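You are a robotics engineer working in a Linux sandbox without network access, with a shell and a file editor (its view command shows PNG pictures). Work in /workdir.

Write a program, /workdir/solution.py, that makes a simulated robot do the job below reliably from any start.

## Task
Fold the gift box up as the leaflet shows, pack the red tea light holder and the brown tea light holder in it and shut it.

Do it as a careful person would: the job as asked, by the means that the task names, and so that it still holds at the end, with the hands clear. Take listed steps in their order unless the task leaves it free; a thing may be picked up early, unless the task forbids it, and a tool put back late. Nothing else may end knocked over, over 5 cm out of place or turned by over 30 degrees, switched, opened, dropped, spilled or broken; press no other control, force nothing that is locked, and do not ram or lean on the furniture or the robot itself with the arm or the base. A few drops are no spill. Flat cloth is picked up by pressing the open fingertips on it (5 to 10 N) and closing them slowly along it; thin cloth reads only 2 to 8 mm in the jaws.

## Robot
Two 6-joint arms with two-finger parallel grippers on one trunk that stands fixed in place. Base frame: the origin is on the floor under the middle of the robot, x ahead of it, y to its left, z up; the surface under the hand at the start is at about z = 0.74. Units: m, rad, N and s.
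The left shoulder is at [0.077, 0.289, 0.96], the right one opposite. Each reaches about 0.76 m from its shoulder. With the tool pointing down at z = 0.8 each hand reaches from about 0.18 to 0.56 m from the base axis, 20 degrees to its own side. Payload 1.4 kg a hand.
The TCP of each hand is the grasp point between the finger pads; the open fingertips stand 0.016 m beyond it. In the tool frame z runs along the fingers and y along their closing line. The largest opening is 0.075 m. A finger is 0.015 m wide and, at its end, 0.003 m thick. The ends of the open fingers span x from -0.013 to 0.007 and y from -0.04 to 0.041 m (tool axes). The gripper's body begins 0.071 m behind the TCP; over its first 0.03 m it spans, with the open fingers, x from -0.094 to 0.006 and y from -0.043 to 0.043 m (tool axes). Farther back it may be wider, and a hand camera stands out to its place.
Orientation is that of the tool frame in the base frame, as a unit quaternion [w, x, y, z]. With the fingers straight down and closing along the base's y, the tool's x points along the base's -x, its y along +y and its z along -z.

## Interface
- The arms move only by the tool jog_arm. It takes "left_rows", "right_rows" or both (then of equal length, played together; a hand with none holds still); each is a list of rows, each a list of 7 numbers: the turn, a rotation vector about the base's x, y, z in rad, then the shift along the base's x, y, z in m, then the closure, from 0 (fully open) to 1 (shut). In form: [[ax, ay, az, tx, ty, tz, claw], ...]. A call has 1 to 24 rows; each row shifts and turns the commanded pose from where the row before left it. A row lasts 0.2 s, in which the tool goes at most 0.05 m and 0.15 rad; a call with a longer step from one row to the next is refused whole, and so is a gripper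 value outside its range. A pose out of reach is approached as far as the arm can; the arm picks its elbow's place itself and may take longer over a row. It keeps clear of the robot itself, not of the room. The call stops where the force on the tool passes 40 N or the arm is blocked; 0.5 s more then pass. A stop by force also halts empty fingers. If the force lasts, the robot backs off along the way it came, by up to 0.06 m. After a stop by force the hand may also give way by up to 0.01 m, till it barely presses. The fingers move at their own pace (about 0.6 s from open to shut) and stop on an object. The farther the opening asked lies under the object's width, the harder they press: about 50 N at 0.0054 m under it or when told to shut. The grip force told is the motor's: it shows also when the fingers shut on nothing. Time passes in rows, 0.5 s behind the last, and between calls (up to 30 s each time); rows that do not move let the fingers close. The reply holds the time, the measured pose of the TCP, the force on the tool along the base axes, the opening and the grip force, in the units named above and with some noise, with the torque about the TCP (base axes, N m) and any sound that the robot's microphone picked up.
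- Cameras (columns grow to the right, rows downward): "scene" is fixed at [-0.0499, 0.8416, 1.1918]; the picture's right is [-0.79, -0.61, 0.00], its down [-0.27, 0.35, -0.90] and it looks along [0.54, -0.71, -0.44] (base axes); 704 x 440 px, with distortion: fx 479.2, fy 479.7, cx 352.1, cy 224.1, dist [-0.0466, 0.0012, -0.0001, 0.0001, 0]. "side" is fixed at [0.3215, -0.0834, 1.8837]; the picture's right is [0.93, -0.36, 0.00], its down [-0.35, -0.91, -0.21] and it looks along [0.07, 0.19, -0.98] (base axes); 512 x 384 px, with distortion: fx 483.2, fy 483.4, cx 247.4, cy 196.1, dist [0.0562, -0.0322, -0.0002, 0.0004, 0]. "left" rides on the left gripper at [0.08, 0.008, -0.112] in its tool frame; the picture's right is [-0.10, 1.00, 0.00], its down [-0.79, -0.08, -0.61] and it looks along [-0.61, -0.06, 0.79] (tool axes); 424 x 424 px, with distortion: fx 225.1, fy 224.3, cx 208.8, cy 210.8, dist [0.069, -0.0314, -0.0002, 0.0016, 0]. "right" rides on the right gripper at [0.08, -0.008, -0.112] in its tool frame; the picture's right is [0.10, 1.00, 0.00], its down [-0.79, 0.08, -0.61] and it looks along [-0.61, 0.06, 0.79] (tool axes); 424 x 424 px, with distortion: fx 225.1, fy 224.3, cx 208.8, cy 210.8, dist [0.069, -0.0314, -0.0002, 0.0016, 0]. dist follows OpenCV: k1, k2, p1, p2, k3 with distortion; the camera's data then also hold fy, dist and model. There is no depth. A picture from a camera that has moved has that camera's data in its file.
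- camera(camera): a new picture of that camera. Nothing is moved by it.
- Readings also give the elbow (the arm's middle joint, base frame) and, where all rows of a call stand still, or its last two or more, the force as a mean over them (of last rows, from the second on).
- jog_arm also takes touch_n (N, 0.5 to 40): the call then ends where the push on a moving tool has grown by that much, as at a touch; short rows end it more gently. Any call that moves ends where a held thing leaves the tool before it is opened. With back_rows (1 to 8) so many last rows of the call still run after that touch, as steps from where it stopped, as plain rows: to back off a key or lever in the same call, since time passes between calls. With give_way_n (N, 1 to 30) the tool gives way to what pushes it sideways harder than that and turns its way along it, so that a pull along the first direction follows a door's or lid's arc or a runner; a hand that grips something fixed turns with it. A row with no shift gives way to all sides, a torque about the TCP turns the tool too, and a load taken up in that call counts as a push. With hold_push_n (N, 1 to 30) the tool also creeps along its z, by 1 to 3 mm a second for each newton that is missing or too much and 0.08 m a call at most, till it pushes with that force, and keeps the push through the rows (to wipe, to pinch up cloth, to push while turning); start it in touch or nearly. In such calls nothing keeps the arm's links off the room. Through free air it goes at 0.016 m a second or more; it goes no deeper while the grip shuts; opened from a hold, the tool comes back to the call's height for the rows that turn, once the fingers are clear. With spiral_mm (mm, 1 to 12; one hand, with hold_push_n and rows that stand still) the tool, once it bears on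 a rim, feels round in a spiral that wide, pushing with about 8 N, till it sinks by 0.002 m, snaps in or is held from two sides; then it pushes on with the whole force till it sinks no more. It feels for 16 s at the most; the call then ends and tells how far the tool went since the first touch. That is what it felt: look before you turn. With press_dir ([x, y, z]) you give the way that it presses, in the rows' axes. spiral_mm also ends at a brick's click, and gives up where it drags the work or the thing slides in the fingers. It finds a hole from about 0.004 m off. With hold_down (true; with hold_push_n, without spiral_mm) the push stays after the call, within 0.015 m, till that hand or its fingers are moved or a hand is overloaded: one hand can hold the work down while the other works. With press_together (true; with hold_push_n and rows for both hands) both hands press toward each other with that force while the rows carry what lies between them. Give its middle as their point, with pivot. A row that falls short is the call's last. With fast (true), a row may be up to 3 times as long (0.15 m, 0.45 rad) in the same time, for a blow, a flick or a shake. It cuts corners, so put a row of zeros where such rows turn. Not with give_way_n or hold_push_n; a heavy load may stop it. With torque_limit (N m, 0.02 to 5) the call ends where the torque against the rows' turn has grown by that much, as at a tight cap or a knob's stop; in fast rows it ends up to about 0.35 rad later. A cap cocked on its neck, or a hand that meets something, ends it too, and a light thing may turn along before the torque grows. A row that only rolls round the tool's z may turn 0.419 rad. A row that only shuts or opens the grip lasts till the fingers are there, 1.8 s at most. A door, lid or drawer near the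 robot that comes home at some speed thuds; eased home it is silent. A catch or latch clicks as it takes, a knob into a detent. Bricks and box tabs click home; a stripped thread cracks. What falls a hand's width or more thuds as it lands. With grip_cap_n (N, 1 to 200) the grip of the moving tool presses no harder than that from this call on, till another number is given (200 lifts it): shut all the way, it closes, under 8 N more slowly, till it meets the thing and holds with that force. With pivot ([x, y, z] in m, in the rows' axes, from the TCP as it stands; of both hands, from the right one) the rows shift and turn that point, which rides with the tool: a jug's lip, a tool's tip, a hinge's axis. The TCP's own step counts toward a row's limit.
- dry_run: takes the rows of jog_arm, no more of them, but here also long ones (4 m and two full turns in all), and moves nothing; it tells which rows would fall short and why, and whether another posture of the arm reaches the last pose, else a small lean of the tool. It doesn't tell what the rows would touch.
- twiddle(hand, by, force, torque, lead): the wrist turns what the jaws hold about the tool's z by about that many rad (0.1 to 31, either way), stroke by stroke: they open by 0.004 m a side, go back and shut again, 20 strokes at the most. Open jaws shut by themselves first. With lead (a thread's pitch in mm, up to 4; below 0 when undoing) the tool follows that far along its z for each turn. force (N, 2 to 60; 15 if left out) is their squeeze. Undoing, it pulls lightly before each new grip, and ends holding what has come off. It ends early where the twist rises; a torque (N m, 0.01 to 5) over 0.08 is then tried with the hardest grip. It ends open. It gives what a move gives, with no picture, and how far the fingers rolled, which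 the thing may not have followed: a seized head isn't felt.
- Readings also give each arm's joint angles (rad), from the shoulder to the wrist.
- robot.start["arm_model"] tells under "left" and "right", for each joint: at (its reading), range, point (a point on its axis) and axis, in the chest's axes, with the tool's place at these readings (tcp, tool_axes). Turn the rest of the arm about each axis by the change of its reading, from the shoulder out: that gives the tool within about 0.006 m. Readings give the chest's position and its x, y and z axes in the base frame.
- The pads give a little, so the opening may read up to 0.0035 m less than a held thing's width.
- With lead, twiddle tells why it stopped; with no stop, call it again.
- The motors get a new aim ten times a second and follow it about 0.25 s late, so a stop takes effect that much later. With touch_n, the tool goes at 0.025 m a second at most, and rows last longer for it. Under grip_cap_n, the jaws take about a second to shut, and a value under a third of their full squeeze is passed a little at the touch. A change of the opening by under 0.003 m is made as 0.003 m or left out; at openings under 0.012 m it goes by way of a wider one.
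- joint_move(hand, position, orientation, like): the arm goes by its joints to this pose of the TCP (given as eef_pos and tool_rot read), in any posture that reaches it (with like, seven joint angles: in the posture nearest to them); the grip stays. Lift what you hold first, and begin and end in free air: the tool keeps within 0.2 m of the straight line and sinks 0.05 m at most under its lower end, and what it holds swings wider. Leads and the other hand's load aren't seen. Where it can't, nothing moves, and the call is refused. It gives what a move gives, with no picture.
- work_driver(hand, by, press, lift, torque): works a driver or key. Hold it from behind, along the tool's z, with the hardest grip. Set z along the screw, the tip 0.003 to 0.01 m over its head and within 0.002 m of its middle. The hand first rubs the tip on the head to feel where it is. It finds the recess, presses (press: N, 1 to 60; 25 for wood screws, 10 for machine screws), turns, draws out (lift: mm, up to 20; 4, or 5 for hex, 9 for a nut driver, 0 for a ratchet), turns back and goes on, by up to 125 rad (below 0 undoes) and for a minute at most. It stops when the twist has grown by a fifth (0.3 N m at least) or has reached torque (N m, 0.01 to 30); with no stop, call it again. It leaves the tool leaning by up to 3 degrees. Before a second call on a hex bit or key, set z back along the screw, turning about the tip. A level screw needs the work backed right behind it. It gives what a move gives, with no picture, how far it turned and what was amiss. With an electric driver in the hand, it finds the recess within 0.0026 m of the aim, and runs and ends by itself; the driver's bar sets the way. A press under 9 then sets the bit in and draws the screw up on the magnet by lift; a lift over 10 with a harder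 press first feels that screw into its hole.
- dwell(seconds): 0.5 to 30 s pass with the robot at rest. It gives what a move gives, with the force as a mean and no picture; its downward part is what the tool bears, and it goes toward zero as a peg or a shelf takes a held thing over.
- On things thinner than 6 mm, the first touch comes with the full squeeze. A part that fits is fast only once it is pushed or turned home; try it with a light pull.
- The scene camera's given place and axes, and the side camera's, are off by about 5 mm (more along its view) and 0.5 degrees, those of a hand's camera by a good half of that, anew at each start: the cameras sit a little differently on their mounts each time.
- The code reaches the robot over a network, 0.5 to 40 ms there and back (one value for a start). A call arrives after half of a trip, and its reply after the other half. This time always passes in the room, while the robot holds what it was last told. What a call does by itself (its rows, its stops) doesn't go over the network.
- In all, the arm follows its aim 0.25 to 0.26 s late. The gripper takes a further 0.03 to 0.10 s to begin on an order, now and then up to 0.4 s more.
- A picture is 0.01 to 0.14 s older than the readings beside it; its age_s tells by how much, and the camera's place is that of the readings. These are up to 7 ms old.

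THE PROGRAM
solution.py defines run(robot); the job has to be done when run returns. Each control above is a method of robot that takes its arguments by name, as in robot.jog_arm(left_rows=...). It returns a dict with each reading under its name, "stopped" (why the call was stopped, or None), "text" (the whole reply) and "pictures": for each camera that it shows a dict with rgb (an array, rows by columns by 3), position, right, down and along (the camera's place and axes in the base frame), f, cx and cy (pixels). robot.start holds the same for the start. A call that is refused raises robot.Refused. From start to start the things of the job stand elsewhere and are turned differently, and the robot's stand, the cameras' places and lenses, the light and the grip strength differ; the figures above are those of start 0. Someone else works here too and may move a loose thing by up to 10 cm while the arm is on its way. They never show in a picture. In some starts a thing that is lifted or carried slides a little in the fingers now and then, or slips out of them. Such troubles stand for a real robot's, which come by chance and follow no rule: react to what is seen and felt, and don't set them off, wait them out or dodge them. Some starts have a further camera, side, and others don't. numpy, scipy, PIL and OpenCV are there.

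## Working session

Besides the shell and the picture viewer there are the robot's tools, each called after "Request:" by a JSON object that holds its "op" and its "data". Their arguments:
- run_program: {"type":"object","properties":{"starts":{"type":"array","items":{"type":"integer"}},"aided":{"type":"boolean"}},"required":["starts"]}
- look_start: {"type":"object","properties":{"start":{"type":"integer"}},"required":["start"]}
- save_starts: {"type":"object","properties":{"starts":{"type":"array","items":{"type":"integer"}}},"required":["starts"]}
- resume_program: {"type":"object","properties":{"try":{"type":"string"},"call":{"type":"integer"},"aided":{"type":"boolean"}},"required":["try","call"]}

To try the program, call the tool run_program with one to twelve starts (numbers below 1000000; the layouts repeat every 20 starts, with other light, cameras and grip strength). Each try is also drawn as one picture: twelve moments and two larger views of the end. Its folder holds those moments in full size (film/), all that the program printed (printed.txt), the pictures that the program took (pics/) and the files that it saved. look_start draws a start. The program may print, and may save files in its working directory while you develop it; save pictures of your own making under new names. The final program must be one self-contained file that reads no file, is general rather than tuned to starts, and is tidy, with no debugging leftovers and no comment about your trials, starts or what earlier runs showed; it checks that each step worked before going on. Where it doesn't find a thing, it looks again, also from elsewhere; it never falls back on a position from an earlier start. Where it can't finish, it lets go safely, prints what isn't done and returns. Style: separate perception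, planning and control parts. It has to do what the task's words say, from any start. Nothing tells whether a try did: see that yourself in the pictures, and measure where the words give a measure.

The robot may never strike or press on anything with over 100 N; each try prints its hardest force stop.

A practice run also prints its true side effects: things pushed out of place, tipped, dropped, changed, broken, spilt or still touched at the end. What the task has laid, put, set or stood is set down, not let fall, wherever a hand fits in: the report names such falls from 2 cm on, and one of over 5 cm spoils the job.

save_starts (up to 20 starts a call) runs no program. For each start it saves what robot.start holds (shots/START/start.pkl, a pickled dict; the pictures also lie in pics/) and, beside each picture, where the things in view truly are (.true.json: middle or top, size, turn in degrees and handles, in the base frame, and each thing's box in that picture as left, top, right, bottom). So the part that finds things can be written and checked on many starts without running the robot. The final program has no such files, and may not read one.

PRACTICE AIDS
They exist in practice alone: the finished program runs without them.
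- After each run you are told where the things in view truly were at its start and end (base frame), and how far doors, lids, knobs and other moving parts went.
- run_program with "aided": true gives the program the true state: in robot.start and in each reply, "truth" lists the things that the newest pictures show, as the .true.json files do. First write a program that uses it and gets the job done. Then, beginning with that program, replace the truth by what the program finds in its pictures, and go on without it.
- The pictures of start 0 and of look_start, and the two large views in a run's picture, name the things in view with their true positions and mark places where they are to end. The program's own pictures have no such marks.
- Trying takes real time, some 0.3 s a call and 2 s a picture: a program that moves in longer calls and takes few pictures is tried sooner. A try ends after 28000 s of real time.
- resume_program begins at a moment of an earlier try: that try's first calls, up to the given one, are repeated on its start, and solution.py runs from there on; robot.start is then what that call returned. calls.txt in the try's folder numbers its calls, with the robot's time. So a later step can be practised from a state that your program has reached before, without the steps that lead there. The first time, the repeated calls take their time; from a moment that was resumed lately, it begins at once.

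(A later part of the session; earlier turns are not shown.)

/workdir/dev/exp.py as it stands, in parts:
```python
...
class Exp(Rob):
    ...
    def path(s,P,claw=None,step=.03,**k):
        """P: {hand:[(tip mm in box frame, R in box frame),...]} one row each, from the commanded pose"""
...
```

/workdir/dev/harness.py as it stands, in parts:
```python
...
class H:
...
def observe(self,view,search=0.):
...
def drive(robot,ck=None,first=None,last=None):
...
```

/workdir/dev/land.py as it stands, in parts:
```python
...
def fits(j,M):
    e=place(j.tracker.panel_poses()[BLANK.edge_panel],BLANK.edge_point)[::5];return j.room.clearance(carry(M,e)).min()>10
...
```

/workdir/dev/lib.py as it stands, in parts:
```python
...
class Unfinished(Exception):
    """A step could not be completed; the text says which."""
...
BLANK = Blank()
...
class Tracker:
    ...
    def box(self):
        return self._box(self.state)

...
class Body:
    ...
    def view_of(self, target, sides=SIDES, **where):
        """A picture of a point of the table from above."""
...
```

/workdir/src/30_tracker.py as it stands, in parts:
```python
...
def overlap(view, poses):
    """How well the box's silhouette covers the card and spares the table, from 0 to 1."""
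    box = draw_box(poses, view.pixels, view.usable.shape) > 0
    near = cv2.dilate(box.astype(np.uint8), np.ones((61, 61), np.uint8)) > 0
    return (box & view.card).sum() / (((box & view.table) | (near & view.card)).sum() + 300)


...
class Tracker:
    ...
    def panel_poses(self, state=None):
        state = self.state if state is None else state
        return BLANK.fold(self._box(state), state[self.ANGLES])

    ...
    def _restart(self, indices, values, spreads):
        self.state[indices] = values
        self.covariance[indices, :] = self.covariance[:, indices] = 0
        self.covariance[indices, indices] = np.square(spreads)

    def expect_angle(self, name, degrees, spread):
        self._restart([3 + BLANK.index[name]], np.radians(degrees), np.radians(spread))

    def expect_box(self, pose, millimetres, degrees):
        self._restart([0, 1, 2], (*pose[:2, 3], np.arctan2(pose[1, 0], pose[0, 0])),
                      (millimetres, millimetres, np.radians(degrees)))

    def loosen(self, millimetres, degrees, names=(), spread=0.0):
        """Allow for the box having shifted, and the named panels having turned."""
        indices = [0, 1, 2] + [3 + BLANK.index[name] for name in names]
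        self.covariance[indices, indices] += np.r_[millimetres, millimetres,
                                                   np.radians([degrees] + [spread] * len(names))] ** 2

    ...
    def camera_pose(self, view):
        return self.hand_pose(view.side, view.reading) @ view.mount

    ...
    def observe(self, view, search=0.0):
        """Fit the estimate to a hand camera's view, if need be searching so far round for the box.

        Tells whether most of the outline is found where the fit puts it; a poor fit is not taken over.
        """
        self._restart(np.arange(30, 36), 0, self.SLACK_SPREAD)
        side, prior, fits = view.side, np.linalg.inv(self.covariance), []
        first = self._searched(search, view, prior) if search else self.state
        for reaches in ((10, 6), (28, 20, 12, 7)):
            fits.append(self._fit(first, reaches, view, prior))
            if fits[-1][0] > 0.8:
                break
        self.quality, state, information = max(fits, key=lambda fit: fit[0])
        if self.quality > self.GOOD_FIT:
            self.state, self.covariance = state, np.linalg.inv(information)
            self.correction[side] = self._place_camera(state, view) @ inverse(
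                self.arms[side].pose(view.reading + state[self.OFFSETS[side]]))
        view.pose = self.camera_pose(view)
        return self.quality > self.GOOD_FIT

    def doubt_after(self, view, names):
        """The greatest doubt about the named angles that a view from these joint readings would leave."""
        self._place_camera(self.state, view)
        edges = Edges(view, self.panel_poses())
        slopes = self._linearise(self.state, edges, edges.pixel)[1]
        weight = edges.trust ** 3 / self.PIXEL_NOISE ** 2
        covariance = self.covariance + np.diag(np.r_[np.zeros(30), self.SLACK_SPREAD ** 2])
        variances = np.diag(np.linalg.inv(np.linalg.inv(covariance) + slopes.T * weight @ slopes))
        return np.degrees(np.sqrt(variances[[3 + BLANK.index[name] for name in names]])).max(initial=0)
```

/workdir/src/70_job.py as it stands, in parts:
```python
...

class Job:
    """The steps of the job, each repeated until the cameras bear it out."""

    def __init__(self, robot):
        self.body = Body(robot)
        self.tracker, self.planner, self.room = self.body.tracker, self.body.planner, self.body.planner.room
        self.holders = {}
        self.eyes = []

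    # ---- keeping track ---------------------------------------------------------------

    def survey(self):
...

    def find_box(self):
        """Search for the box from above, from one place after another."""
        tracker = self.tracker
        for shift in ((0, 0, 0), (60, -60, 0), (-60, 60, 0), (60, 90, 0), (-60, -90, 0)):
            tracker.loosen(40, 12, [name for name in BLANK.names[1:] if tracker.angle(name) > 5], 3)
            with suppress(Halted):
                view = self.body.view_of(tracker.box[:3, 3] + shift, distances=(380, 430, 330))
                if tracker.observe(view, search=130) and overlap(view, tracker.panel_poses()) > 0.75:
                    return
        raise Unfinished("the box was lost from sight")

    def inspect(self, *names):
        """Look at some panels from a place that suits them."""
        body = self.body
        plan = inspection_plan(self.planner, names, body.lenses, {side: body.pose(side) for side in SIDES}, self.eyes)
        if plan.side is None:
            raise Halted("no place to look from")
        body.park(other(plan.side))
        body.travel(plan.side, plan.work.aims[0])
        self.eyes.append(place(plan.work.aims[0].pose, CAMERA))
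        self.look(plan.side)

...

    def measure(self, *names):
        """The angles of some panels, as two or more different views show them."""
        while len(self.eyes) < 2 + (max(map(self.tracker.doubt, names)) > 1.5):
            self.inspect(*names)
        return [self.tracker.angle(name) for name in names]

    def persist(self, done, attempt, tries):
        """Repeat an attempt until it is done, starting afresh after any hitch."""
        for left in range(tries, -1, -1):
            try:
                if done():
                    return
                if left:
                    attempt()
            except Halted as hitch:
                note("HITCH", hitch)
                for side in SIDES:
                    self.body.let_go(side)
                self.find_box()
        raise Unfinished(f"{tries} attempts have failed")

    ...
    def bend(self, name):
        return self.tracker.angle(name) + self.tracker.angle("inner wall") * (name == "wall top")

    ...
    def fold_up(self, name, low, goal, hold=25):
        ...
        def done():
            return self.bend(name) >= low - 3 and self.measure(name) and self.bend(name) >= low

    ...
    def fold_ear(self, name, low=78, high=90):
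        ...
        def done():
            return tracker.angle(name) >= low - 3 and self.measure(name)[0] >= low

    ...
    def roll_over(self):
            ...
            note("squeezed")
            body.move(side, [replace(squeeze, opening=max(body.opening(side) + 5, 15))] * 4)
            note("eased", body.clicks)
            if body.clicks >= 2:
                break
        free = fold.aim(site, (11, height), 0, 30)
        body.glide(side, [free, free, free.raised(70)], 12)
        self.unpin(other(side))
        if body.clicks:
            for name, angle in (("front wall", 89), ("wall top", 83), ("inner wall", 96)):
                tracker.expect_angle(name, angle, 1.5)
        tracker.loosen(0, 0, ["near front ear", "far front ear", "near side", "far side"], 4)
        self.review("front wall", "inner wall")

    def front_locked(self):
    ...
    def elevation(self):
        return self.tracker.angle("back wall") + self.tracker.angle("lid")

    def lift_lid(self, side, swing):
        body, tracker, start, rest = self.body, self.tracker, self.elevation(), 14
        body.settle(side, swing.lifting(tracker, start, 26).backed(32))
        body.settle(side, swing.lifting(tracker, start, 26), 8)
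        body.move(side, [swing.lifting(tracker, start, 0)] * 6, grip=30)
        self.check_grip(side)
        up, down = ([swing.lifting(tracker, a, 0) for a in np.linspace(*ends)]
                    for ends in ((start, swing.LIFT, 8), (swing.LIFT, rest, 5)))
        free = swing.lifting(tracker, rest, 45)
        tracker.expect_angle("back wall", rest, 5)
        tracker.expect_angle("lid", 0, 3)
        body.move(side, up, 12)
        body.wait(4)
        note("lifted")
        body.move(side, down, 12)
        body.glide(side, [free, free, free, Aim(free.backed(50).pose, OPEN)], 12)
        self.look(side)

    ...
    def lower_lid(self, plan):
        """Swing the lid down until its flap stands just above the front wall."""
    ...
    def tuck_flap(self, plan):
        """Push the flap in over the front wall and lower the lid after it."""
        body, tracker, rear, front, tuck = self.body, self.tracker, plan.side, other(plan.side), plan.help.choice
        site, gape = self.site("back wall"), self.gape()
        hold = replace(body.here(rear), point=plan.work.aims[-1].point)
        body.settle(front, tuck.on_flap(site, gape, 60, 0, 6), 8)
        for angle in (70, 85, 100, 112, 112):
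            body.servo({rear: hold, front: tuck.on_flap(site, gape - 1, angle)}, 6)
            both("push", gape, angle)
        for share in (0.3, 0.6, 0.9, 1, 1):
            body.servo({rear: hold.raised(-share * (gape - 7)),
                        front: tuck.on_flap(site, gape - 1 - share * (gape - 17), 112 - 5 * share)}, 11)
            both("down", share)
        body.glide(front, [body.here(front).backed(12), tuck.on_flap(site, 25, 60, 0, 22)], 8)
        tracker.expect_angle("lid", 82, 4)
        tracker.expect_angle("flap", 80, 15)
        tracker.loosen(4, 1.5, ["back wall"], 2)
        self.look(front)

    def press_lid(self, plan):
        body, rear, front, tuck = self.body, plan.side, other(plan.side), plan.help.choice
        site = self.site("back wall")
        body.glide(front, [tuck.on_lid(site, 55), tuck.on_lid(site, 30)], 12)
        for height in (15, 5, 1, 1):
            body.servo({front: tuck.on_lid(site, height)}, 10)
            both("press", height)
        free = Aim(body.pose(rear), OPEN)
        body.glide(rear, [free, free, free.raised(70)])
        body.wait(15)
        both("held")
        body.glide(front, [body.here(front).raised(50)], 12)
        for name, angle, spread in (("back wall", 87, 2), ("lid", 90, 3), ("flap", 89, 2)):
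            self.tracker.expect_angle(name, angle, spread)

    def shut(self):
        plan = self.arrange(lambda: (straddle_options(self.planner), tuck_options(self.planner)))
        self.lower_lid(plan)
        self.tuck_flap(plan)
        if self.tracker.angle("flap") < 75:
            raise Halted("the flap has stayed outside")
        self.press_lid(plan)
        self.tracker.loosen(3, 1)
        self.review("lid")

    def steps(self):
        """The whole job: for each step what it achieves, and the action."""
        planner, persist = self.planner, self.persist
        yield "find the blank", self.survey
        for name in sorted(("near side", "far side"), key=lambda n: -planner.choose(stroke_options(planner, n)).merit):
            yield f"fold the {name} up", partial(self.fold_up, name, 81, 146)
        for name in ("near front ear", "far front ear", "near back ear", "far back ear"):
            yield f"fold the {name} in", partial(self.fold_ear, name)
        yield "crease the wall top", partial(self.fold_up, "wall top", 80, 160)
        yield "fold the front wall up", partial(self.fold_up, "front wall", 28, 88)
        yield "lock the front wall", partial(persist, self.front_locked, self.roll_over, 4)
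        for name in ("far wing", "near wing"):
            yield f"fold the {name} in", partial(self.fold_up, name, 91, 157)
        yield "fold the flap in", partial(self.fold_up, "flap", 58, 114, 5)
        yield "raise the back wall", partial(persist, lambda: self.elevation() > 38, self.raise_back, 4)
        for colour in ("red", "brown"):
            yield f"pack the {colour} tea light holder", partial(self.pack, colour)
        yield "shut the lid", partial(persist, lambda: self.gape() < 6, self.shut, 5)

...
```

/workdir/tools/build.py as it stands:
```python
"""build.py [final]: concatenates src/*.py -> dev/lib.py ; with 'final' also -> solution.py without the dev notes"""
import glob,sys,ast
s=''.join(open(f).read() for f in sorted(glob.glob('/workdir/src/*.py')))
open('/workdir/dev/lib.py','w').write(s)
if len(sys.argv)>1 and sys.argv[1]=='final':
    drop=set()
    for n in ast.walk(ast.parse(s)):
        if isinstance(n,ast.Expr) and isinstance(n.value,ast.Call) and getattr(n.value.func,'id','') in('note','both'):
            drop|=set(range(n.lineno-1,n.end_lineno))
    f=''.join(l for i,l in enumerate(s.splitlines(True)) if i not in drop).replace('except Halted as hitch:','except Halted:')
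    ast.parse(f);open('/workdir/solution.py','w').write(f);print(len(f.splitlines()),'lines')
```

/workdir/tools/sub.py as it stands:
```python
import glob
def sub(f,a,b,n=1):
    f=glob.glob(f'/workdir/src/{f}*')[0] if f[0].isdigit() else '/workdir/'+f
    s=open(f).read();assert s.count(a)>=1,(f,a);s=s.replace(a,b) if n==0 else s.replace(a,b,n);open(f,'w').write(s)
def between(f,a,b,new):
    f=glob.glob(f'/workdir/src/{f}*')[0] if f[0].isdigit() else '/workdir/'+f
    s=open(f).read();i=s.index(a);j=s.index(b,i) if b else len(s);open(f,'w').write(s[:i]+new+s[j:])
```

```bash
cd /workdir; cat > /tmp/e.py <<'E'
from sub import *
sub('30','''        self._restart(np.arange(30, 36), 0, self.SLACK_SPREAD)
''','''        self._restart(np.arange(30, 36), 0, self.SLACK_SPREAD)
        self.loosen(0.5, 0.15, [name for name in BLANK.names if abs(self.angle(name)) > 5], 0.5)
''')
sub('30','''    def doubt_after(self''','''    def observe_either(self, view, guesses, search):
        """Observe a view under each of some guesses at the angles and keep the best; tells whether it fits."""
        start, outcomes = (self.state, self.covariance, self.correction), []
        for guess in guesses:
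            self.state, self.covariance, self.correction = deepcopy(start)
            self.expect_angles(guess)
            merit = self.observe(view, search) * self.quality * overlap(view, self.panel_poses())
            outcomes.append((merit, self.state, self.covariance, self.correction))
        merit, *best = max(outcomes, key=lambda outcome: outcome[0])
        self.state, self.covariance, self.correction = best if merit > 0.45 else start
        view.pose = self.camera_pose(view)
        return merit > 0.45

    def doubt_after(self''')
sub('30','''    def expect_box(self''','''    def expect_angles(self, guess):
        for name, (degrees, spread) in guess.items():
            self.expect_angle(name, degrees, spread)

    def expect_box(self''')
sub('70','''class Job:
''','''# Angles, each with its spread, at which panels stand when the box is in a certain state.
FRONT_LOCKED = {"front wall": (89, 1.5), "wall top": (83, 1.5), "inner wall": (96, 1.5), "near side": (89, 2),
                "far side": (89, 2), "near front ear": (88, 3), "far front ear": (88, 3)}
LID_SHUT = {"back wall": (88, 2), "lid": (91, 3), "flap": (89, 2)}
LID_SPRUNG = {"back wall": (55, 7), "lid": (55, 12), "flap": (60, 6)}


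class Job:
''')
sub('70','''        self.eyes = []

    # ---- keeping''','''        self.eyes = []
        self.guesses = [{}]

    # ---- keeping''')
between('70','    def find_box(self):','    def inspect(','''    def find_box(self):
        """Search for the box from above, from one place after another, and see which guess at its state holds."""
        tracker = self.tracker
        tracker.loosen(40, 12, [name for name in BLANK.names[1:] if tracker.angle(name) > 5], 3)
        for shift in ((0, 0, 0), (60, -60, 0), (-60, 60, 0), (60, 90, 0), (-60, -90, 0)):
            with suppress(Halted):
                view = self.body.view_of(tracker.box[:3, 3] + shift, distances=(380, 430, 330))
                if tracker.observe_either(view, self.guesses, search=130):
                    self.guesses, self.eyes = [{}], []
                    return
            tracker.loosen(0, 0, BLANK.names[1:], 4)
        raise Unfinished("the box was lost from sight")

''')
between('70','    def measure(self','    def persist(','''    def measure(self, name):
        """Look at a panel from one place after another until two views agree on its angle."""
        tracker = self.tracker
        readings = [tracker.angle(name)] * len(self.eyes[:1])
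        while len(readings) < 4 and not (abs(np.subtract(readings[:-1], readings[-1:])) < 3).any():
            tracker.expect_angle(name, np.mean(readings or [tracker.angle(name)]), 5)
            self.inspect(name)
            readings.append(tracker.angle(name))
        tracker.expect_angle(name, np.median(readings), 1.5)
        return tracker.angle(name)

''')
sub('70','self.measure(name) and self.bend(name) >= low','self.measure(name) > 0 and self.bend(name) >= low')
sub('70','self.measure(name)[0] >= low','self.measure(name) >= low')
sub('70','''        if body.clicks:
            for name, angle in (("front wall", 89), ("wall top", 83), ("inner wall", 96)):
                tracker.expect_angle(name, angle, 1.5)
        tracker.loosen(0, 0, ["near front ear", "far front ear", "near side", "far side"], 4)
''','''        tracker.loosen(0, 0, ["near front ear", "far front ear", "near side", "far side"], 4)
        tracker.expect_angles(FRONT_LOCKED if body.clicks else {})
''')
sub('70','''        tracker.expect_angle("flap", 80, 15)
        tracker.loosen(4, 1.5, ["back wall"], 2)
''','''        tracker.expect_angle("flap", 88, 8)
        tracker.loosen(4, 1.5, ["back wall"], 2)
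''')
sub('70','''        for name, angle, spread in (("back wall", 87, 2), ("lid", 90, 3), ("flap", 89, 2)):
            self.tracker.expect_angle(name, angle, spread)
''','''        self.tracker.expect_angles(LID_SHUT)
''')
between('70','''        self.lower_lid(plan)
''','    def steps(','''        self.guesses = [{}, LID_SPRUNG]
        self.lower_lid(plan)
        self.tuck_flap(plan)
        self.press_lid(plan)
        self.find_box()
        self.measure("lid")

''')
sub('70','''        body, tracker, start, rest = self.body, self.tracker, self.elevation(), 14
''','''        body, tracker, start, rest = self.body, self.tracker, self.elevation(), 14
''')
E
PYTHONPATH=tools python3 /tmp/e.py; python3 tools/build.py; grep -n "def press_lid" -A 32 src/70_job.py | tail -22; cat > solution.py <<'E'
import sys;sys.path.insert(0,'/workdir/dev')
from harness import *
@guarded
def run(robot):
    H.cheat=False
    drive(robot)
E
cp solution.py dev/whole.py
```

```text
528-        body.glide(front, [body.here(front).raised(50)], 12)
529-        self.tracker.expect_angles(LID_SHUT)
530-
531-    def shut(self):
532-        plan = self.arrange(lambda: (straddle_options(self.planner), tuck_options(self.planner)))
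533-        self.guesses = [{}, LID_SPRUNG]
534-        self.lower_lid(plan)
535-        self.tuck_flap(plan)
536-        self.press_lid(plan)
537-        self.find_box()
538-        self.measure("lid")
539-
540-    def steps(self):
541-        """The whole job: for each step what it achieves, and the action."""
542-        planner, persist = self.planner, self.persist
543-        yield "find the blank", self.survey
544-        for name in sorted(("near side", "far side"), key=lambda n: -planner.choose(stroke_options(planner, n)).merit):
545-            yield f"fold the {name} up", partial(self.fold_up, name, 81, 146)
546-        for name in ("near front ear", "far front ear", "near back ear", "far back ear"):
547-            yield f"fold the {name} in", partial(self.fold_ear, name)
548-        yield "crease the wall top", partial(self.fold_up, "wall top", 80, 160)
549-        yield "fold the front wall up", partial(self.fold_up, "front wall", 28, 88)
```

Request:
{"op": "run_program", "data": {"starts": [24,26,27,29,30,32], "aided": true}}

```text
start 24: the program ran to its end; ended at 1612 s after 940 calls; force stops 0; side effects: gift front is still touched; picture: runs/067_start24/film.png
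truly, at the start (base frame, m): gift box middle [0.27, 0.182, 0.741], turned 11.0 degrees; tea light holder middle [0.357, -0.089, 0.749], turned -14.0 degrees; gift box inside top [0.27, 0.184, 0.743], turned 11.0 degrees; tea light holder middle [0.524, -0.117, 0.749], turned 139.0 degrees; mill collar middle [0.255, -0.338, 0.748], turned -90.0 degrees; mill knob middle [0.355, -0.338, 0.75], turned -90.0 degrees; mill foot middle [0.405, -0.458, 0.827], turned -90.0 degrees; gift box leaflet middle [0.533, 0.202, 0.887], turned -90.0 degrees; gift box right side middle [0.379, 0.202, 0.741], turned to 0.0 degrees (shut 90.0, open 0.0); pepper mill leaflet middle [0.533, -0.458, 0.887], turned -90.0 degrees; gift box right back ear middle [0.36, 0.306, 0.741], turned to 0.0 degrees (shut 90.0, open 0.0); mill head middle [0.335, -0.243, 0.759], turned -90.0 degrees; gift box back wall middle [0.251, 0.286, 0.741], turned to -0.0 degrees (shut 90.0, open 0.0); maple band middle [0.225, -0.243, 0.746], turned -90.0 degrees; gift box right front ear middle [0.399, 0.097, 0.741], turned to -0.0 degrees (shut 90.0, open 0.0); gift box front wall middle [0.29, 0.078, 0.741], turned to -0.0 degrees (shut 90.0, open 0.0)
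truly, at the end (base frame, m): gift box middle [0.26, 0.193, 0.742], turned 24.0 degrees; tea light holder middle [0.357, -0.089, 0.749], turned -14.0 degrees; gift box inside top [0.259, 0.195, 0.743], turned 24.0 degrees; tea light holder middle [0.524, -0.117, 0.749], turned 139.0 degrees; gift box inner wall middle [0.324, 0.048, 0.748], turned to 2.1 degrees (shut 90.0, open 0.0); gift box wall top middle [0.314, 0.072, 0.742], turned to 11.8 degrees (shut 90.0, open 0.0); gift box front wall middle [0.303, 0.097, 0.741], turned to -0.1 degrees (shut 90.0, open 0.0); gift box right front ear middle [0.348, 0.142, 0.768], turned to 82.3 degrees (shut 90.0, open 0.0); gift box left front ear middle [0.24, 0.095, 0.766], turned to 82.2 degrees (shut 90.0, open 0.0); gift box right side middle [0.341, 0.229, 0.766], turned to 85.3 degrees (shut 90.0, open 0.0); gift box left side middle [0.18, 0.158, 0.766], turned to 88.4 degrees (shut 90.0, open 0.0); gift box leaflet middle [0.533, 0.202, 0.887], turned -90.0 degrees; gift box right back ear middle [0.283, 0.293, 0.768], turned to 83.0 degrees (shut 90.0, open 0.0); gift box left back ear middle [0.171, 0.243, 0.766], turned to 82.8 degrees (shut 90.0, open 0.0); gift box back wall middle [0.217, 0.29, 0.742], turned to -0.0 degrees (shut 90.0, open 0.0); gift box lid middle [0.176, 0.382, 0.742], turned to 0.0 degrees (shut 90.0, open 0.0)
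truly, parts that move: gift box right side turns from 90 (shut) to 0 (open) degrees: 0 at the start, 0 to 143.5 on the way, 85.3 at the end; gift box right back ear turns from 90 (shut) to 0 (open) degrees: 0 at the start, -20.9 to 140.3 on the way, 83 at the end; gift box back wall turns from 90 (shut) to 0 (open) degrees: -0 at the start, -1.8 to 0.2 on the way, -0 at the end; gift box right front ear turns from 90 (shut) to 0 (open) degrees: -0 at the start, -20.9 to 139.5 on the way, 82.3 at the end; gift box front wall turns from 90 (shut) to 0 (open) degrees: -0 at the start, -0.2 to 0.6 on the way, -0.1 at the end; gift box left side turns from 90 (shut) to 0 (open) degrees: 0 at the start, 0 to 148.9 on the way, 88.4 at the end; gift box right lid wing turns from 90 (shut) to 0 (open) degrees: 0 at the start, 0 to 0.2 on the way, 0.1 at the end; gift box lid turns from 90 (shut) to 0 (open) degrees: 0 at the start, -0.1 to 1.4 on the way, 0 at the end

start 26: the program ran to its end; ended at 594 s after 288 calls; force stops 0; side effects: none; picture: runs/067_start26/film.png
truly, at the start (base frame, m): gift box middle [0.379, 0.205, 0.741], turned 19.0 degrees; tea light holder middle [0.348, -0.036, 0.749], turned 4.0 degrees; gift box inside top [0.379, 0.206, 0.743], turned 19.0 degrees; tea light holder middle [0.361, -0.128, 0.749], turned 15.0 degrees; mill collar middle [0.355, -0.338, 0.748], turned -90.0 degrees; mill foot middle [0.505, -0.458, 0.827], turned -90.0 degrees; mill knob middle [0.455, -0.338, 0.75], turned -90.0 degrees; gift box left side middle [0.274, 0.169, 0.741], turned to 0.0 degrees (shut 90.0, open 0.0); gift box back wall middle [0.346, 0.305, 0.741], turned to -0.0 degrees (shut 90.0, open 0.0); gift box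 left back ear middle [0.241, 0.269, 0.741], turned to 0.0 degrees (shut 90.0, open 0.0); pepper mill leaflet middle [0.633, -0.458, 0.887], turned -90.0 degrees; gift box front wall middle [0.413, 0.104, 0.741], turned to -0.0 degrees (shut 90.0, open 0.0); gift box left front ear middle [0.309, 0.068, 0.741], turned to -0.0 degrees (shut 90.0, open 0.0); mill head middle [0.435, -0.243, 0.759], turned -90.0 degrees; gift box right side middle [0.484, 0.24, 0.741], turned to 0.0 degrees (shut 90.0, open 0.0); maple band middle [0.325, -0.243, 0.746], turned -90.0 degrees
truly, at the end (base frame, m): gift box middle [0.279, 0.189, 0.741], turned 11.0 degrees; tea light holder middle [0.348, -0.036, 0.749], turned 4.0 degrees; gift box inside top [0.279, 0.191, 0.743], turned 11.0 degrees; tea light holder middle [0.361, -0.128, 0.749], turned 15.0 degrees; gift box left side middle [0.195, 0.173, 0.766], turned to 90.4 degrees (shut 90.0, open 0.0); gift box left back ear middle [0.163, 0.271, 0.766], turned to -28.8 degrees (shut 90.0, open 0.0); gift box right back ear middle [0.355, 0.311, 0.763], turned to 0.7 degrees (shut 90.0, open 0.0); gift box back wall middle [0.26, 0.293, 0.741], turned to -0.0 degrees (shut 90.0, open 0.0); gift box right side middle [0.375, 0.207, 0.763], turned to 63.0 degrees (shut 90.0, open 0.0); gift box left front ear middle [0.2, 0.068, 0.766], turned to -28.7 degrees (shut 90.0, open 0.0); gift box lid middle [0.241, 0.392, 0.741], turned to 0.0 degrees (shut 90.0, open 0.0); gift box front wall middle [0.299, 0.085, 0.742], turned to 0.0 degrees (shut 90.0, open 0.0); gift box right front ear middle [0.395, 0.102, 0.763], turned to 0.7 degrees (shut 90.0, open 0.0); mill collar middle [0.355, -0.338, 0.748], turned -90.0 degrees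; gift box left lid wing middle [0.142, 0.376, 0.741], turned to -0.0 degrees (shut 90.0, open 0.0); gift box right lid wing middle [0.339, 0.414, 0.742], turned to 0.0 degrees (shut 90.0, open 0.0)
truly, parts that move: gift box left side turns from 90 (shut) to 0 (open) degrees: 0 at the start, 0 to 153 on the way, 90.4 at the end; gift box back wall turns from 90 (shut) to 0 (open) degrees: -0 at the start, -0.1 to 0.6 on the way, -0 at the end; gift box left back ear turns from 90 (shut) to 0 (open) degrees: 0 at the start, -53.5 to 0.1 on the way, -28.8 at the end; gift box front wall turns from 90 (shut) to 0 (open) degrees: -0 at the start, -0 to 0.6 on the way, 0 at the end; gift box left front ear turns from 90 (shut) to 0 (open) degrees: -0 at the start, -53.5 to 0.1 on the way, -28.7 at the end; gift box right side turns from 90 (shut) to 0 (open) degrees: 0 at the start, 0 to 128.3 on the way, 63 at the end; gift box wall top turns from 90 (shut) to 0 (open) degrees: -0 at the start, -0.1 to -0 on the way, -0 at the end; gift box right back ear turns from 90 (shut) to 0 (open) degrees: 0 at the start, 0 to 0.8 on the way, 0.7 at the end

start 27: the program ran to its end; ended at 813 s after 366 calls; force stops 0; side effects: none; picture: runs/067_start27/film.png
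truly, at the start (base frame, m): gift box middle [0.27, 0.169, 0.741], turned 1.0 degrees; tea light holder middle [0.193, -0.068, 0.749], turned -67.0 degrees; gift box inside top [0.27, 0.171, 0.743], turned 1.0 degrees; tea light holder middle [0.313, -0.106, 0.749], turned 39.0 degrees; gift box leaflet middle [0.526, 0.208, 0.887], turned -89.0 degrees; gift box inner wall middle [0.272, 0.009, 0.741], turned to 0.0 degrees (shut 90.0, open 0.0); gift box right back ear middle [0.379, 0.275, 0.741], turned to 0.0 degrees (shut 90.0, open 0.0); gift box right side middle [0.38, 0.17, 0.741], turned to 0.0 degrees (shut 90.0, open 0.0); gift box back wall middle [0.269, 0.275, 0.741], turned to -0.0 degrees (shut 90.0, open 0.0); gift box wall top middle [0.271, 0.036, 0.741], turned to -0.0 degrees (shut 90.0, open 0.0); gift box front wall middle [0.271, 0.063, 0.741], turned to -0.0 degrees (shut 90.0, open 0.0); gift box right lid wing middle [0.368, 0.379, 0.741], turned to 0.0 degrees (shut 90.0, open 0.0); gift box left front ear middle [0.16, 0.06, 0.741], turned to -0.0 degrees (shut 90.0, open 0.0); mill head middle [0.335, -0.243, 0.759], turned -90.0 degrees; gift box lid middle [0.267, 0.375, 0.741], turned to 0.0 degrees (shut 90.0, open 0.0); gift box right front ear middle [0.381, 0.063, 0.741], turned to -0.0 degrees (shut 90.0, open 0.0)
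truly, at the end (base frame, m): gift box middle [0.287, 0.126, 0.742], turned 13.0 degrees; tea light holder middle [0.193, -0.068, 0.749], turned -67.0 degrees; gift box inside top [0.286, 0.128, 0.743], turned 13.0 degrees; tea light holder middle [0.313, -0.106, 0.749], turned 39.0 degrees; pyramid post middle [0.29, 0.592, 0.8], turned -90.0 degrees; gift box left front ear middle [0.246, 0.033, 0.77], turned to 83.3 degrees (shut 90.0, open 0.0); gift box right front ear middle [0.365, 0.061, 0.769], turned to 83.6 degrees (shut 90.0, open 0.0); pyramid post middle [0.29, 0.652, 0.8], turned -90.0 degrees; gift box left side middle [0.199, 0.105, 0.766], turned to 81.5 degrees (shut 90.0, open 0.0); gift box front wall middle [0.311, 0.023, 0.742], turned to 0.2 degrees (shut 90.0, open 0.0); gift box wall top middle [0.318, -0.003, 0.742], turned to -0.0 degrees (shut 90.0, open 0.0); gift box lid flap middle [0.217, 0.42, 0.742], turned to 0.0 degrees (shut 90.0, open 0.0); gift box inner wall middle [0.324, -0.029, 0.742], turned to -0.0 degrees (shut 90.0, open 0.0); gift box right side middle [0.374, 0.147, 0.766], turned to 82.6 degrees (shut 90.0, open 0.0); pyramid post middle [0.29, 0.712, 0.8], turned -90.0 degrees; top cross middle [0.392, 0.642, 0.745], turned -90.0 degrees
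truly, parts that move: gift box inner wall turns from 90 (shut) to 0 (open) degrees: 0 at the start, 0 to 0 on the way, -0 at the end; gift box right back ear turns from 90 (shut) to 0 (open) degrees: 0 at the start, -21.2 to 0.3 on the way, -8.5 at the end; gift box right side turns from 90 (shut) to 0 (open) degrees: 0 at the start, 0 to 143.7 on the way, 82.6 at the end; gift box back wall turns from 90 (shut) to 0 (open) degrees: -0 at the start, -1.4 to 0.7 on the way, -0.5 at the end; gift box wall top turns from 90 (shut) to 0 (open) degrees: -0 at the start, -0 to -0 on the way, -0 at the end; gift box front wall turns from 90 (shut) to 0 (open) degrees: -0 at the start, -0 to 0.4 on the way, 0.2 at the end; gift box right lid wing turns from 90 (shut) to 0 (open) degrees: 0 at the start, 0 to 0.2 on the way, 0.2 at the end; gift box left front ear turns from 90 (shut) to 0 (open) degrees: -0 at the start, -21.8 to 139.8 on the way, 83.3 at the end

start 29: the program ran to its end; ended at 2208 s after 1109 calls; force stops 0; side effects: none; picture: runs/067_start29/film.png
truly, at the start (base frame, m): gift box middle [0.334, 0.186, 0.741], turned -8.0 degrees; tea light holder middle [0.246, -0.05, 0.749], turned -122.0 degrees; gift box inside top [0.334, 0.188, 0.743], turned -8.0 degrees; tea light holder middle [0.456, -0.096, 0.749], turned -74.0 degrees; gift box back wall middle [0.348, 0.291, 0.741], turned to -0.0 degrees (shut 90.0, open 0.0); gift box left side middle [0.224, 0.202, 0.741], turned to 0.0 degrees (shut 90.0, open 0.0); gift box left back ear middle [0.239, 0.306, 0.741], turned to 0.0 degrees (shut 90.0, open 0.0); gift box inner wall middle [0.311, 0.028, 0.741], turned to 0.0 degrees (shut 90.0, open 0.0); gift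 box right side middle [0.443, 0.171, 0.741], turned to 0.0 degrees (shut 90.0, open 0.0); mill head middle [0.385, -0.243, 0.759], turned -90.0 degrees; gift box right back ear middle [0.458, 0.275, 0.741], turned to 0.0 degrees (shut 90.0, open 0.0); gift box wall top middle [0.315, 0.054, 0.741], turned to -0.0 degrees (shut 90.0, open 0.0); gift box front wall middle [0.319, 0.082, 0.741], turned to -0.0 degrees (shut 90.0, open 0.0); maple band middle [0.275, -0.243, 0.746], turned -90.0 degrees; gift box lid middle [0.362, 0.391, 0.741], turned to 0.0 degrees (shut 90.0, open 0.0); gift box leaflet middle [0.582, 0.202, 0.887], turned -90.0 degrees
truly, at the end (base frame, m): gift box middle [0.309, 0.168, 0.741], turned 16.0 degrees; tea light holder middle [0.246, -0.05, 0.749], turned -122.0 degrees; gift box inside top [0.309, 0.17, 0.743], turned 16.0 degrees; tea light holder middle [0.456, -0.096, 0.749], turned -74.0 degrees; gift box inner wall middle [0.34, 0.057, 0.807], turned to 1.4 degrees (shut 90.0, open 0.0); gift box wall top middle [0.34, 0.057, 0.78], turned to 42.2 degrees (shut 90.0, open 0.0); gift box front wall middle [0.336, 0.073, 0.759], turned to 46.0 degrees (shut 90.0, open 0.0); gift box left front ear middle [0.273, 0.073, 0.769], turned to 83.5 degrees (shut 90.0, open 0.0); gift box right front ear middle [0.397, 0.107, 0.774], turned to 82.6 degrees (shut 90.0, open 0.0); pyramid post middle [0.34, 0.592, 0.8], turned -90.0 degrees; gift box lid flap middle [0.228, 0.459, 0.742], turned to 0.2 degrees (shut 90.0, open 0.0); turned tree middle [0.245, 0.627, 0.765], turned -90.0 degrees; gift box left side middle [0.223, 0.144, 0.766], turned to 83.4 degrees (shut 90.0, open 0.0); pyramid post middle [0.34, 0.652, 0.8], turned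 -90.0 degrees; gift box right side middle [0.401, 0.194, 0.764], turned to 68.6 degrees (shut 90.0, open 0.0); turned tree middle [0.245, 0.687, 0.765], turned -90.0 degrees
truly, parts that move: gift box back wall turns from 90 (shut) to 0 (open) degrees: -0 at the start, -1.7 to 0.7 on the way, 0 at the end; gift box left side turns from 90 (shut) to 0 (open) degrees: 0 at the start, 0 to 152.5 on the way, 83.4 at the end; gift box left back ear turns from 90 (shut) to 0 (open) degrees: 0 at the start, -49.6 to 139.7 on the way, 82.1 at the end; gift box inner wall turns from 90 (shut) to 0 (open) degrees: 0 at the start, -7.8 to 17.6 on the way, 1.4 at the end; gift box right side turns from 90 (shut) to 0 (open) degrees: 0 at the start, 0 to 125.4 on the way, 68.6 at the end; gift box right back ear turns from 90 (shut) to 0 (open) degrees: 0 at the start, 0 to 141.2 on the way, 83 at the end; gift box wall top turns from 90 (shut) to 0 (open) degrees: -0 at the start, -0.1 to 135.8 on the way, 42.2 at the end; gift box front wall turns from 90 (shut) to 0 (open) degrees: -0 at the start, -1 to 89.8 on the way, 46 at the end

start 30: the program ran to its end; ended at 1756 s after 1137 calls; force stops 0; side effects: gift front is still touched; picture: runs/067_start30/film.png
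truly, at the start (base frame, m): gift box middle [0.28, 0.261, 0.741], turned 2.0 degrees; tea light holder middle [0.249, -0.044, 0.749], turned -63.0 degrees; gift box inside top [0.28, 0.263, 0.743], turned 2.0 degrees; tea light holder middle [0.464, -0.034, 0.749], turned 18.0 degrees; pepper mill leaflet middle [0.533, -0.408, 0.887], turned -90.0 degrees; mill foot middle [0.405, -0.408, 0.827], turned -90.0 degrees; mill knob middle [0.355, -0.288, 0.75], turned -90.0 degrees; mill collar middle [0.255, -0.288, 0.748], turned -90.0 degrees; gift box back wall middle [0.277, 0.367, 0.741], turned to -0.0 degrees (shut 90.0, open 0.0); gift box right back ear middle [0.388, 0.369, 0.741], turned to 0.0 degrees (shut 90.0, open 0.0); gift box lid middle [0.275, 0.467, 0.741], turned to 0.0 degrees (shut 90.0, open 0.0); mill barrel middle [0.39, -0.613, 0.775], turned -90.0 degrees; mill head middle [0.335, -0.193, 0.759], turned -90.0 degrees; gift box right lid wing middle [0.375, 0.473, 0.741], turned to 0.0 degrees (shut 90.0, open 0.0); gift box leaflet middle [0.533, 0.252, 0.887], turned -90.0 degrees; gift box left back ear middle [0.167, 0.363, 0.741], turned to 0.0 degrees (shut 90.0, open 0.0)
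truly, at the end (base frame, m): gift box middle [0.293, 0.193, 0.742], turned 25.0 degrees; tea light holder middle [0.249, -0.044, 0.749], turned -63.0 degrees; gift box inside top [0.292, 0.195, 0.743], turned 25.0 degrees; tea light holder middle [0.464, -0.034, 0.749], turned 18.0 degrees; gift box wall top middle [0.349, 0.073, 0.742], turned to 8.3 degrees (shut 90.0, open 0.0); gift box inner wall middle [0.354, 0.063, 0.765], turned to 63.1 degrees (shut 90.0, open 0.0); gift box front wall middle [0.338, 0.098, 0.741], turned to 0.3 degrees (shut 90.0, open 0.0); gift box right front ear middle [0.381, 0.144, 0.767], turned to 82.3 degrees (shut 90.0, open 0.0); gift box left front ear middle [0.271, 0.091, 0.77], turned to 80.2 degrees (shut 90.0, open 0.0); gift box right side middle [0.373, 0.231, 0.766], turned to 86.1 degrees (shut 90.0, open 0.0); gift box left side middle [0.21, 0.155, 0.766], turned to 79.1 degrees (shut 90.0, open 0.0); gift box right back ear middle [0.314, 0.293, 0.768], turned to 82.7 degrees (shut 90.0, open 0.0); gift box left back ear middle [0.199, 0.24, 0.771], turned to 82.6 degrees (shut 90.0, open 0.0); gift box back wall middle [0.248, 0.289, 0.742], turned to -0.4 degrees (shut 90.0, open 0.0); gift box leaflet middle [0.533, 0.252, 0.887], turned -90.0 degrees; gift box left lid wing middle [0.113, 0.34, 0.742], turned to 0.1 degrees (shut 90.0, open 0.0)
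truly, parts that move: gift box back wall turns from 90 (shut) to 0 (open) degrees: -0 at the start, -1.7 to 0.4 on the way, -0.4 at the end; gift box right back ear turns from 90 (shut) to 0 (open) degrees: 0 at the start, -20.3 to 140 on the way, 82.7 at the end; gift box lid turns from 90 (shut) to 0 (open) degrees: 0 at the start, -0.1 to 0.5 on the way, 0 at the end; gift box right lid wing turns from 90 (shut) to 0 (open) degrees: 0 at the start, 0 to 0.3 on the way, 0.1 at the end; gift box left back ear turns from 90 (shut) to 0 (open) degrees: 0 at the start, -11.9 to 139.9 on the way, 82.6 at the end; gift box right side turns from 90 (shut) to 0 (open) degrees: 0 at the start, 0 to 144.9 on the way, 86.1 at the end; gift box left lid wing turns from 90 (shut) to 0 (open) degrees: 0 at the start, 0 to 0.2 on the way, 0.1 at the end; gift box lid flap turns from 90 (shut) to 0 (open) degrees: 0 at the start, 0 to 0.2 on the way, 0.2 at the end

start 32: the program ran to its end; ended at 683 s after 345 calls; force stops 4, the hardest at 45 N; side effects: none; picture: runs/067_start32/film.png
truly, at the start (base frame, m): gift box middle [0.321, -0.036, 0.741], turned -5.0 degrees; tea light holder middle [0.281, -0.3, 0.749], turned -21.0 degrees; gift box inside top [0.321, -0.035, 0.743], turned -5.0 degrees; tea light holder middle [0.558, -0.246, 0.749], turned -75.0 degrees; gift box left side middle [0.211, -0.028, 0.741], turned to 0.0 degrees (shut 90.0, open 0.0); gift box back wall middle [0.329, 0.069, 0.741], turned to -0.0 degrees (shut 90.0, open 0.0); gift box left back ear middle [0.219, 0.077, 0.741], turned to 0.0 degrees (shut 90.0, open 0.0); gift box front wall middle [0.313, -0.142, 0.741], turned to -0.0 degrees (shut 90.0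, open 0.0); gift box left front ear middle [0.202, -0.135, 0.741], turned to -0.0 degrees (shut 90.0, open 0.0); gift box right side middle [0.431, -0.045, 0.741], turned to 0.0 degrees (shut 90.0, open 0.0); gift box right back ear middle [0.439, 0.06, 0.741], turned to 0.0 degrees (shut 90.0, open 0.0); gift box inner wall middle [0.308, -0.196, 0.741], turned to 0.0 degrees (shut 90.0, open 0.0); gift box lid middle [0.337, 0.169, 0.741], turned to 0.0 degrees (shut 90.0, open 0.0); gift box left lid wing middle [0.238, 0.18, 0.741], turned to 0.0 degrees (shut 90.0, open 0.0); gift box wall top middle [0.31, -0.169, 0.741], turned to -0.0 degrees (shut 90.0, open 0.0); mill head middle [0.385, -0.393, 0.759], turned -90.0 degrees
truly, at the end (base frame, m): gift box middle [0.349, 0.084, 0.742], turned 10.0 degrees; tea light holder middle [0.281, -0.3, 0.749], turned -21.0 degrees; gift box inside top [0.349, 0.086, 0.743], turned 10.0 degrees; tea light holder middle [0.558, -0.246, 0.749], turned -75.0 degrees; gift box left front ear middle [0.264, -0.036, 0.763], turned to -29.4 degrees (shut 90.0, open 0.0); gift box wall top middle [0.373, -0.047, 0.742], turned to -0.0 degrees (shut 90.0, open 0.0); gift box front wall middle [0.368, -0.02, 0.742], turned to 0.2 degrees (shut 90.0, open 0.0); gift box inner wall middle [0.378, -0.073, 0.742], turned to -0.0 degrees (shut 90.0, open 0.0); gift box left side middle [0.26, 0.068, 0.765], turned to 80.3 degrees (shut 90.0, open 0.0); gift box right front ear middle [0.461, -0.004, 0.765], turned to -13.2 degrees (shut 90.0, open 0.0); gift box left back ear middle [0.229, 0.166, 0.763], turned to -30.4 degrees (shut 90.0, open 0.0); gift box right side middle [0.436, 0.1, 0.766], turned to 86.7 degrees (shut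 90.0, open 0.0); gift box right back ear middle [0.423, 0.204, 0.765], turned to -13.3 degrees (shut 90.0, open 0.0); gift box back wall middle [0.33, 0.189, 0.741], turned to 0.0 degrees (shut 90.0, open 0.0); gift box lid middle [0.312, 0.287, 0.741], turned to 0.0 degrees (shut 90.0, open 0.0); gift box leaflet middle [0.583, 0.034, 0.887], turned -90.0 degrees
truly, parts that move: gift box left side turns from 90 (shut) to 0 (open) degrees: 0 at the start, 0 to 154.2 on the way, 80.3 at the end; gift box back wall turns from 90 (shut) to 0 (open) degrees: -0 at the start, -0.7 to 0.2 on the way, 0 at the end; gift box left back ear turns from 90 (shut) to 0 (open) degrees: 0 at the start, -57.3 to 0 on the way, -30.4 at the end; gift box front wall turns from 90 (shut) to 0 (open) degrees: -0 at the start, -0 to 0.4 on the way, 0.2 at the end; gift box left front ear turns from 90 (shut) to 0 (open) degrees: -0 at the start, -57.4 to 0.2 on the way, -29.4 at the end; gift box right side turns from 90 (shut) to 0 (open) degrees: 0 at the start, 0 to 146.6 on the way, 86.7 at the end; gift box right back ear turns from 90 (shut) to 0 (open) degrees: 0 at the start, -27.9 to 0.1 on the way, -13.3 at the end; gift box inner wall turns from 90 (shut) to 0 (open) degrees: 0 at the start, 0 to 0 on the way, -0 at the end
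```

```bash
cd /workdir; W=70 tools/s 067_start24 067_start26 067_start27 067_start29 067_start30 067_start32; cat tools/l
```

```text
## 067_start24
20 survey;167 S1;282 S2;354 E1;390 E2;424 E3;461 E4;531 HITCH no free way;563 HITCH no free way;595 HITCH no free way;627 HITCH no free way;638 HITCH no free way;670 HITCH no free way;681 HITCH no free way;692 HITCH no free way;703 HITCH no free way;735 HITCH no free way;746 HITCH no free way;778 HITCH no free way;789 HITCH no free way;800 HITCH no free way;811 HITCH no free way;822 HITCH no free way;833 HITCH no free way;844 HITCH no free way;855 HITCH no free way;866 HITCH no free way;877 HITCH no free way;888 HITCH no free way;899 HITCH no free way;922 HITCH no free way;932 HITCH no free way;UNFINISHED 28 attempts have failed;939 fail;wall 777 clock 1611.2 n 940;
## 067_start26
20 survey;108 S1;168 HITCH the box was not recognised;206 S2;216 HITCH the jaws missed the card;231 HITCH the jaws missed the card;243 HITCH the jaws missed the card;255 HITCH the jaws missed the card;268 HITCH the jaws missed the card;280 HITCH the jaws missed the card;UNFINISHED 6 attempts have failed;287 fail;wall 278 clock 593.2 n 288;
## 067_start27
20 survey;152 S1;263 S2;325 E1;365 E2;UNFINISHED the arms have no room;365 fail;wall 390 clock 812.7 n 366;
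## 067_start29
20 survey;102 S1;104 HITCH the box has moved;195 HITCH the box has moved;258 S2;271 HITCH the jaws missed the card;292 HITCH the jaws missed the card;314 HITCH the jaws missed the card;358 E1;396 HITCH no free way;433 E2;469 HITCH no free way;479 E3;516 E4;739 HITCH the box has moved;769 HITCH the box was not recognised;790 HITCH the box was not recognised;830 HITCH the box was not recognised;840 T;883 F;UNFINISHED 4 attempts have failed;1108 fail;wall 1111 clock 2206.3 n 1109;
## 067_start30
20 survey;155 S1;220 S2;256 E1;322 E2;368 E3;403 E4;529 HITCH no free way;558 HITCH no free way;587 HITCH no free way;616 HITCH no free way;645 HITCH no free way;673 HITCH no free way;702 HITCH no free way;731 HITCH no free way;760 HITCH no free way;789 HITCH no free way;818 HITCH no free way;847 HITCH no free way;876 HITCH no free way;905 HITCH no free way;934 HITCH no free way;963 HITCH no free way;992 HITCH no free way;1021 HITCH no free way;1053 HITCH no free way;1082 HITCH no free way;1111 HITCH no free way;UNFINISHED 28 attempts have failed;1136 fail;wall 897 clock 1754.3 n 1137;
## 067_start32
21 survey;114 S1;215 S2;229 HITCH row 2 (right hand): the force on the tool passed its limit a;249 HITCH row 2 (right hand): the force on the tool passed its limit a;270 HITCH row 3 (right hand): the force on the tool passed its limit a;292 HITCH row 5 (right hand): the force on the tool passed its limit a;314 HITCH the jaws missed the card;336 HITCH the jaws missed the card;UNFINISHED 6 attempts have failed;344 fail;wall 322 clock 682.2 n 345;
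#!/bin/bash
# l RUN [from] [to] : compact log
awk -v a=${2:-0} -v b=${3:-99999} '{n=$1+0} (n>=a&&n<=b)||$1!~/^[0-9]/' /workdir/runs/$1/out.txt | sed 's/\[([0-9]*, .stops.*//; s/  */ /g; s/\[ /[/g; s/flip=//; s/pitch=/p/; s/along=/a/; s/roll=/r/; s/length=[0-9.]*, lead=[0-9.]*, //; s/np.float64//g' | cut -c1-${W:-170}
```

```bash
cd /workdir; W=135 tools/k 067_start26 0 232 | grep -v "^[0-9]* \(grip\|top\)" | tail -62
```

```text
20 look l q0.94/0.97 j[1 0 -2] err [1 -1 0]
20 look l q0.93/0.97 j[1 2 1] err [-1 -1 0]
20 look l q0.93/0.93 j[-2 -4 -2] err [-3 0 0]
20 look l q0.94/0.94 j[2 0 -1] err [-4 0 0]
20 look l q0.87/0.92 j[0 0 1] err [-4 0 0]
20 look r q0.92/0.93 j[1 -1 -4] err [-4 -1 0]
20 look r q0.89/0.91 j[-1 3 1] err [-5 -2 0]
20 look r q0.62/0.84 j[3 3 1] err [-5 -5 -1]
20 look r q0.82/0.42 j[0 -1 -1] err [-6 -5 -1]
20 look r q0.79/0.91 j[0 2 0] err [-6 -5 -1]
20 survey 3 2 220.0 [354. -126.2 740. ] [341.4 -37. 740. ] | r [-342.8 -610.1 267.5] f1 w75 | 
20 === MARK survey t 32 (379, 205, 0, 19.0, 0)
20 plan left 0.9 Stroke(-1, p0, a25, r38, press=20) None | r [-342.8 -610.1 267.5] f1 w75 | 
23 look l q0.91/0.99 j[-2 -1 -3] err [-5 -5 -1]
35 look l q0.95/0.98 j[-1 0 0] L16~1(18) err [-4 -3 -1]
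37 look l q0.92/0.99 j[2 0 0] err [-5 -3 -1]
49 look l q0.95/0.94 j[-4 1 1] L30~1(32) err [-4 -4 0]
51 look l q0.92/0.99 j[0 -1 -1] err [-4 -4 -1]
63 look l q0.94/0.98 j[0 -2 -3] L47~1(49) err [-4 -3 0]
65 look l q0.92/0.99 j[0 2 2] err [-4 -4 -1]
77 look l q0.96/0.98 j[1 -1 -2] L62~1(64) LF0~1(-0) LB1~1(0) err [-4 -3 0]
79 look l q0.91/0.98 j[1 2 1] err [-5 -4 0]
91 look l q0.92/0.97 j[-1 1 0] L66~1(84) LF1~3(-0) LB-1~3(-0) err [-4 -5 0]
93 look l q0.39/0.89 j[0 0 0] L66~1(84) LF1~3(-0) LB-1~3(-0) err [-4 -5 0]
106 look l q0.75/0.95 j[-3 0 -1]~1(92) LF0~8(-29) LB0~3(-29) err [-3 -4 0]
108 look l q0.82/0.97 j[4 -1 0]~1(92) LF8~2(-29) LB-1~2(-29) err [-4 -4 0]
108 === MARK S1 t 243 LB-29 LF-29 (383, 206, 0, 19.0, 0)
108 plan left 0.9 Stroke(1, p-12, a0, r38, press=20) None | l [-2.5 6. 141.4] f4 w75 | LB-29 LF-29
110 look l q0.84/0.97 j[-4 1 -1] LF8~2(-29) LB-1~2(-29) err [-4 -4 0]
117 HALT row 12 (left hand): the arm was blocked (hand on something outside) | l [80.6 -2.7 4.6] f2 w52 | LB-29 LF-29 R16
122 look l q0.93/0.97 j[6 -2 1] LF8~2(-29) LB-1~2(-29) R17~1(16) err [-3 -5 -1]
124 look l q0.76/0.97 j[-1 1 0] LF8~2(-29) LB-1~2(-29) err [-2 -5 -1]
132 slip 12 | l [71.8 -1.9 4.4] f1 w50 | LB-29 LF-29 R31
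133 slip 0 | l [67.7 -0.3 1.9] f0 w50 | LB-29 LF-29 R31
139 look l q0.84/0.95 j[13 -4 0] LF8~2(-29) LB-1~2(-29) R30~1(31) err [3 -3 -1]
141 look l q0.77/0.97 j[0 2 0] LF8~2(-29) LB-1~2(-29) err [0 -4 -1]
148 HALT row 13 (left hand): the arm was blocked (hand on something outside) | l [68.6 -1.9 6.2] f3 w42 | LB-29 LF-29 R46
153 look l q0.28/0.84 j[0 0 0] LF8~2(-29) LB-1~2(-29) R43~10(42) RB0~2(1) err [23 -2 2]
155 look l q0.10/0.85 j[0 0 0] LF8~2(-29) LB-1~2(-29) R43~10(42) RB0~2(1) err [23 -2 2]
162 HALT row 15 (left hand): the arm was blocked (hand on something outside) | l [61.1 -0.7 7.2] f1 w27 | LB-29 LF-29
168 look l q0.24/0.68 j[0 0 0] LF8~2(-29) LB-1~2(-29) R64~10(50) RF1~7(0) RB0~7(1) err [49 1 2]
168 HITCH the box was not recognised | l [95. 62.1 130.3] f4 w75 | LB-29 LF-29 R50
174 look l q0.87/0.98 j[50 -8 0]~1(91) LF9~2(-29) LB-1~2(-29) R47~2(50) RF2~2(0) RB-0~3(1) err [-4 -4 -1]
176 look l q0.80/0.97 j[-1 0 0] LF9~2(-29) LB-1~2(-29) RF2~1(0) RB-0~3(1) err [-4 -4 -1]
188 look l q0.70/0.95 j[-1 -2 -2] LF9~2(-29) LB-1~1(-29) R61~1(63) RF1~1(0) RB0~6(0) err [-3 -2 -1]
190 look l q0.79/0.97 j[0 1 2] LF9~2(-29) LB-1~1(-29) RB1~6(0) err [-3 -2 -1]
196 slip 13 | l [57.6 -3.7 14. ] f2 w24 | LB-29 LF-29 R108
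197 slip 0 | l [50.4 -3.2 8.2] f3 w24 | LB-29 LF-29 R119
204 look l q0.63/0.94 j[5 1 1] LF9~2(-29) LB-1~1(-29) R105~2(72) RF3~4(1) RB1~4(1) err [27 3 0]
206 look l q0.43/0.91 j[0 0 0] LF9~2(-29) LB-1~1(-29) R105~5(72) RF3~4(1) RB1~4(1) err [27 3 0]
206 === MARK S2 t 431 LB-29 LF-29 R72 (279, 196, 0, 12.0, 0)
206 plan left 0.6 Twist(name='near front ear', -1, p-12, limit=140.71884152352033) [54. -165. 1.5] | l [-45.2 -30.2 176.6] f4 w75 | LB-
208 look r q0.64/0.94 j[2 -6 -5] LF9~2(-29) LB-1~1(-29) R104~1(72) RF6~2(1) RB-1~4(1) err [26 4 1]
213 look l q0.19/0.85 j[0 0 0] LF9~2(-29) LB-1~1(-29) R104~1(72) RF6~2(1) RB-1~4(1) err [26 4 1]
216 HITCH the jaws missed the card | l [-83. -105.4 29.7] F[0 0 2] f1 w0 | LB-29 LF-29 R72
224 look l q0.59/0.93 j[29 8 -1]~1(90) LF10~3(-29) LB-1~1(-29) R104~3(72) RF5~3(1) RB-1~4(1) err [-4 -2 0]
224 slide left Pinch(name='far side', 1, p0, a0) [312. 230.] 30.0 0.8 | l [26.9 58.5 234.4] f3 w75 | LB-29 LF-29 R72
228 look l q0.30/0.88 j[0 0 0] LF10~3(-29) LB-1~1(-29) R104~3(72) RF5~3(1) RB-1~4(1) err [-4 -2 0]
231 HITCH the jaws missed the card | l [78.9 0.7 23.2] F[0 0 2] f1 w0 | LB-29 LF-29 R65
UNFINISHED 6 attempts have failed
wall 278 clock 593.2 n 288
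```

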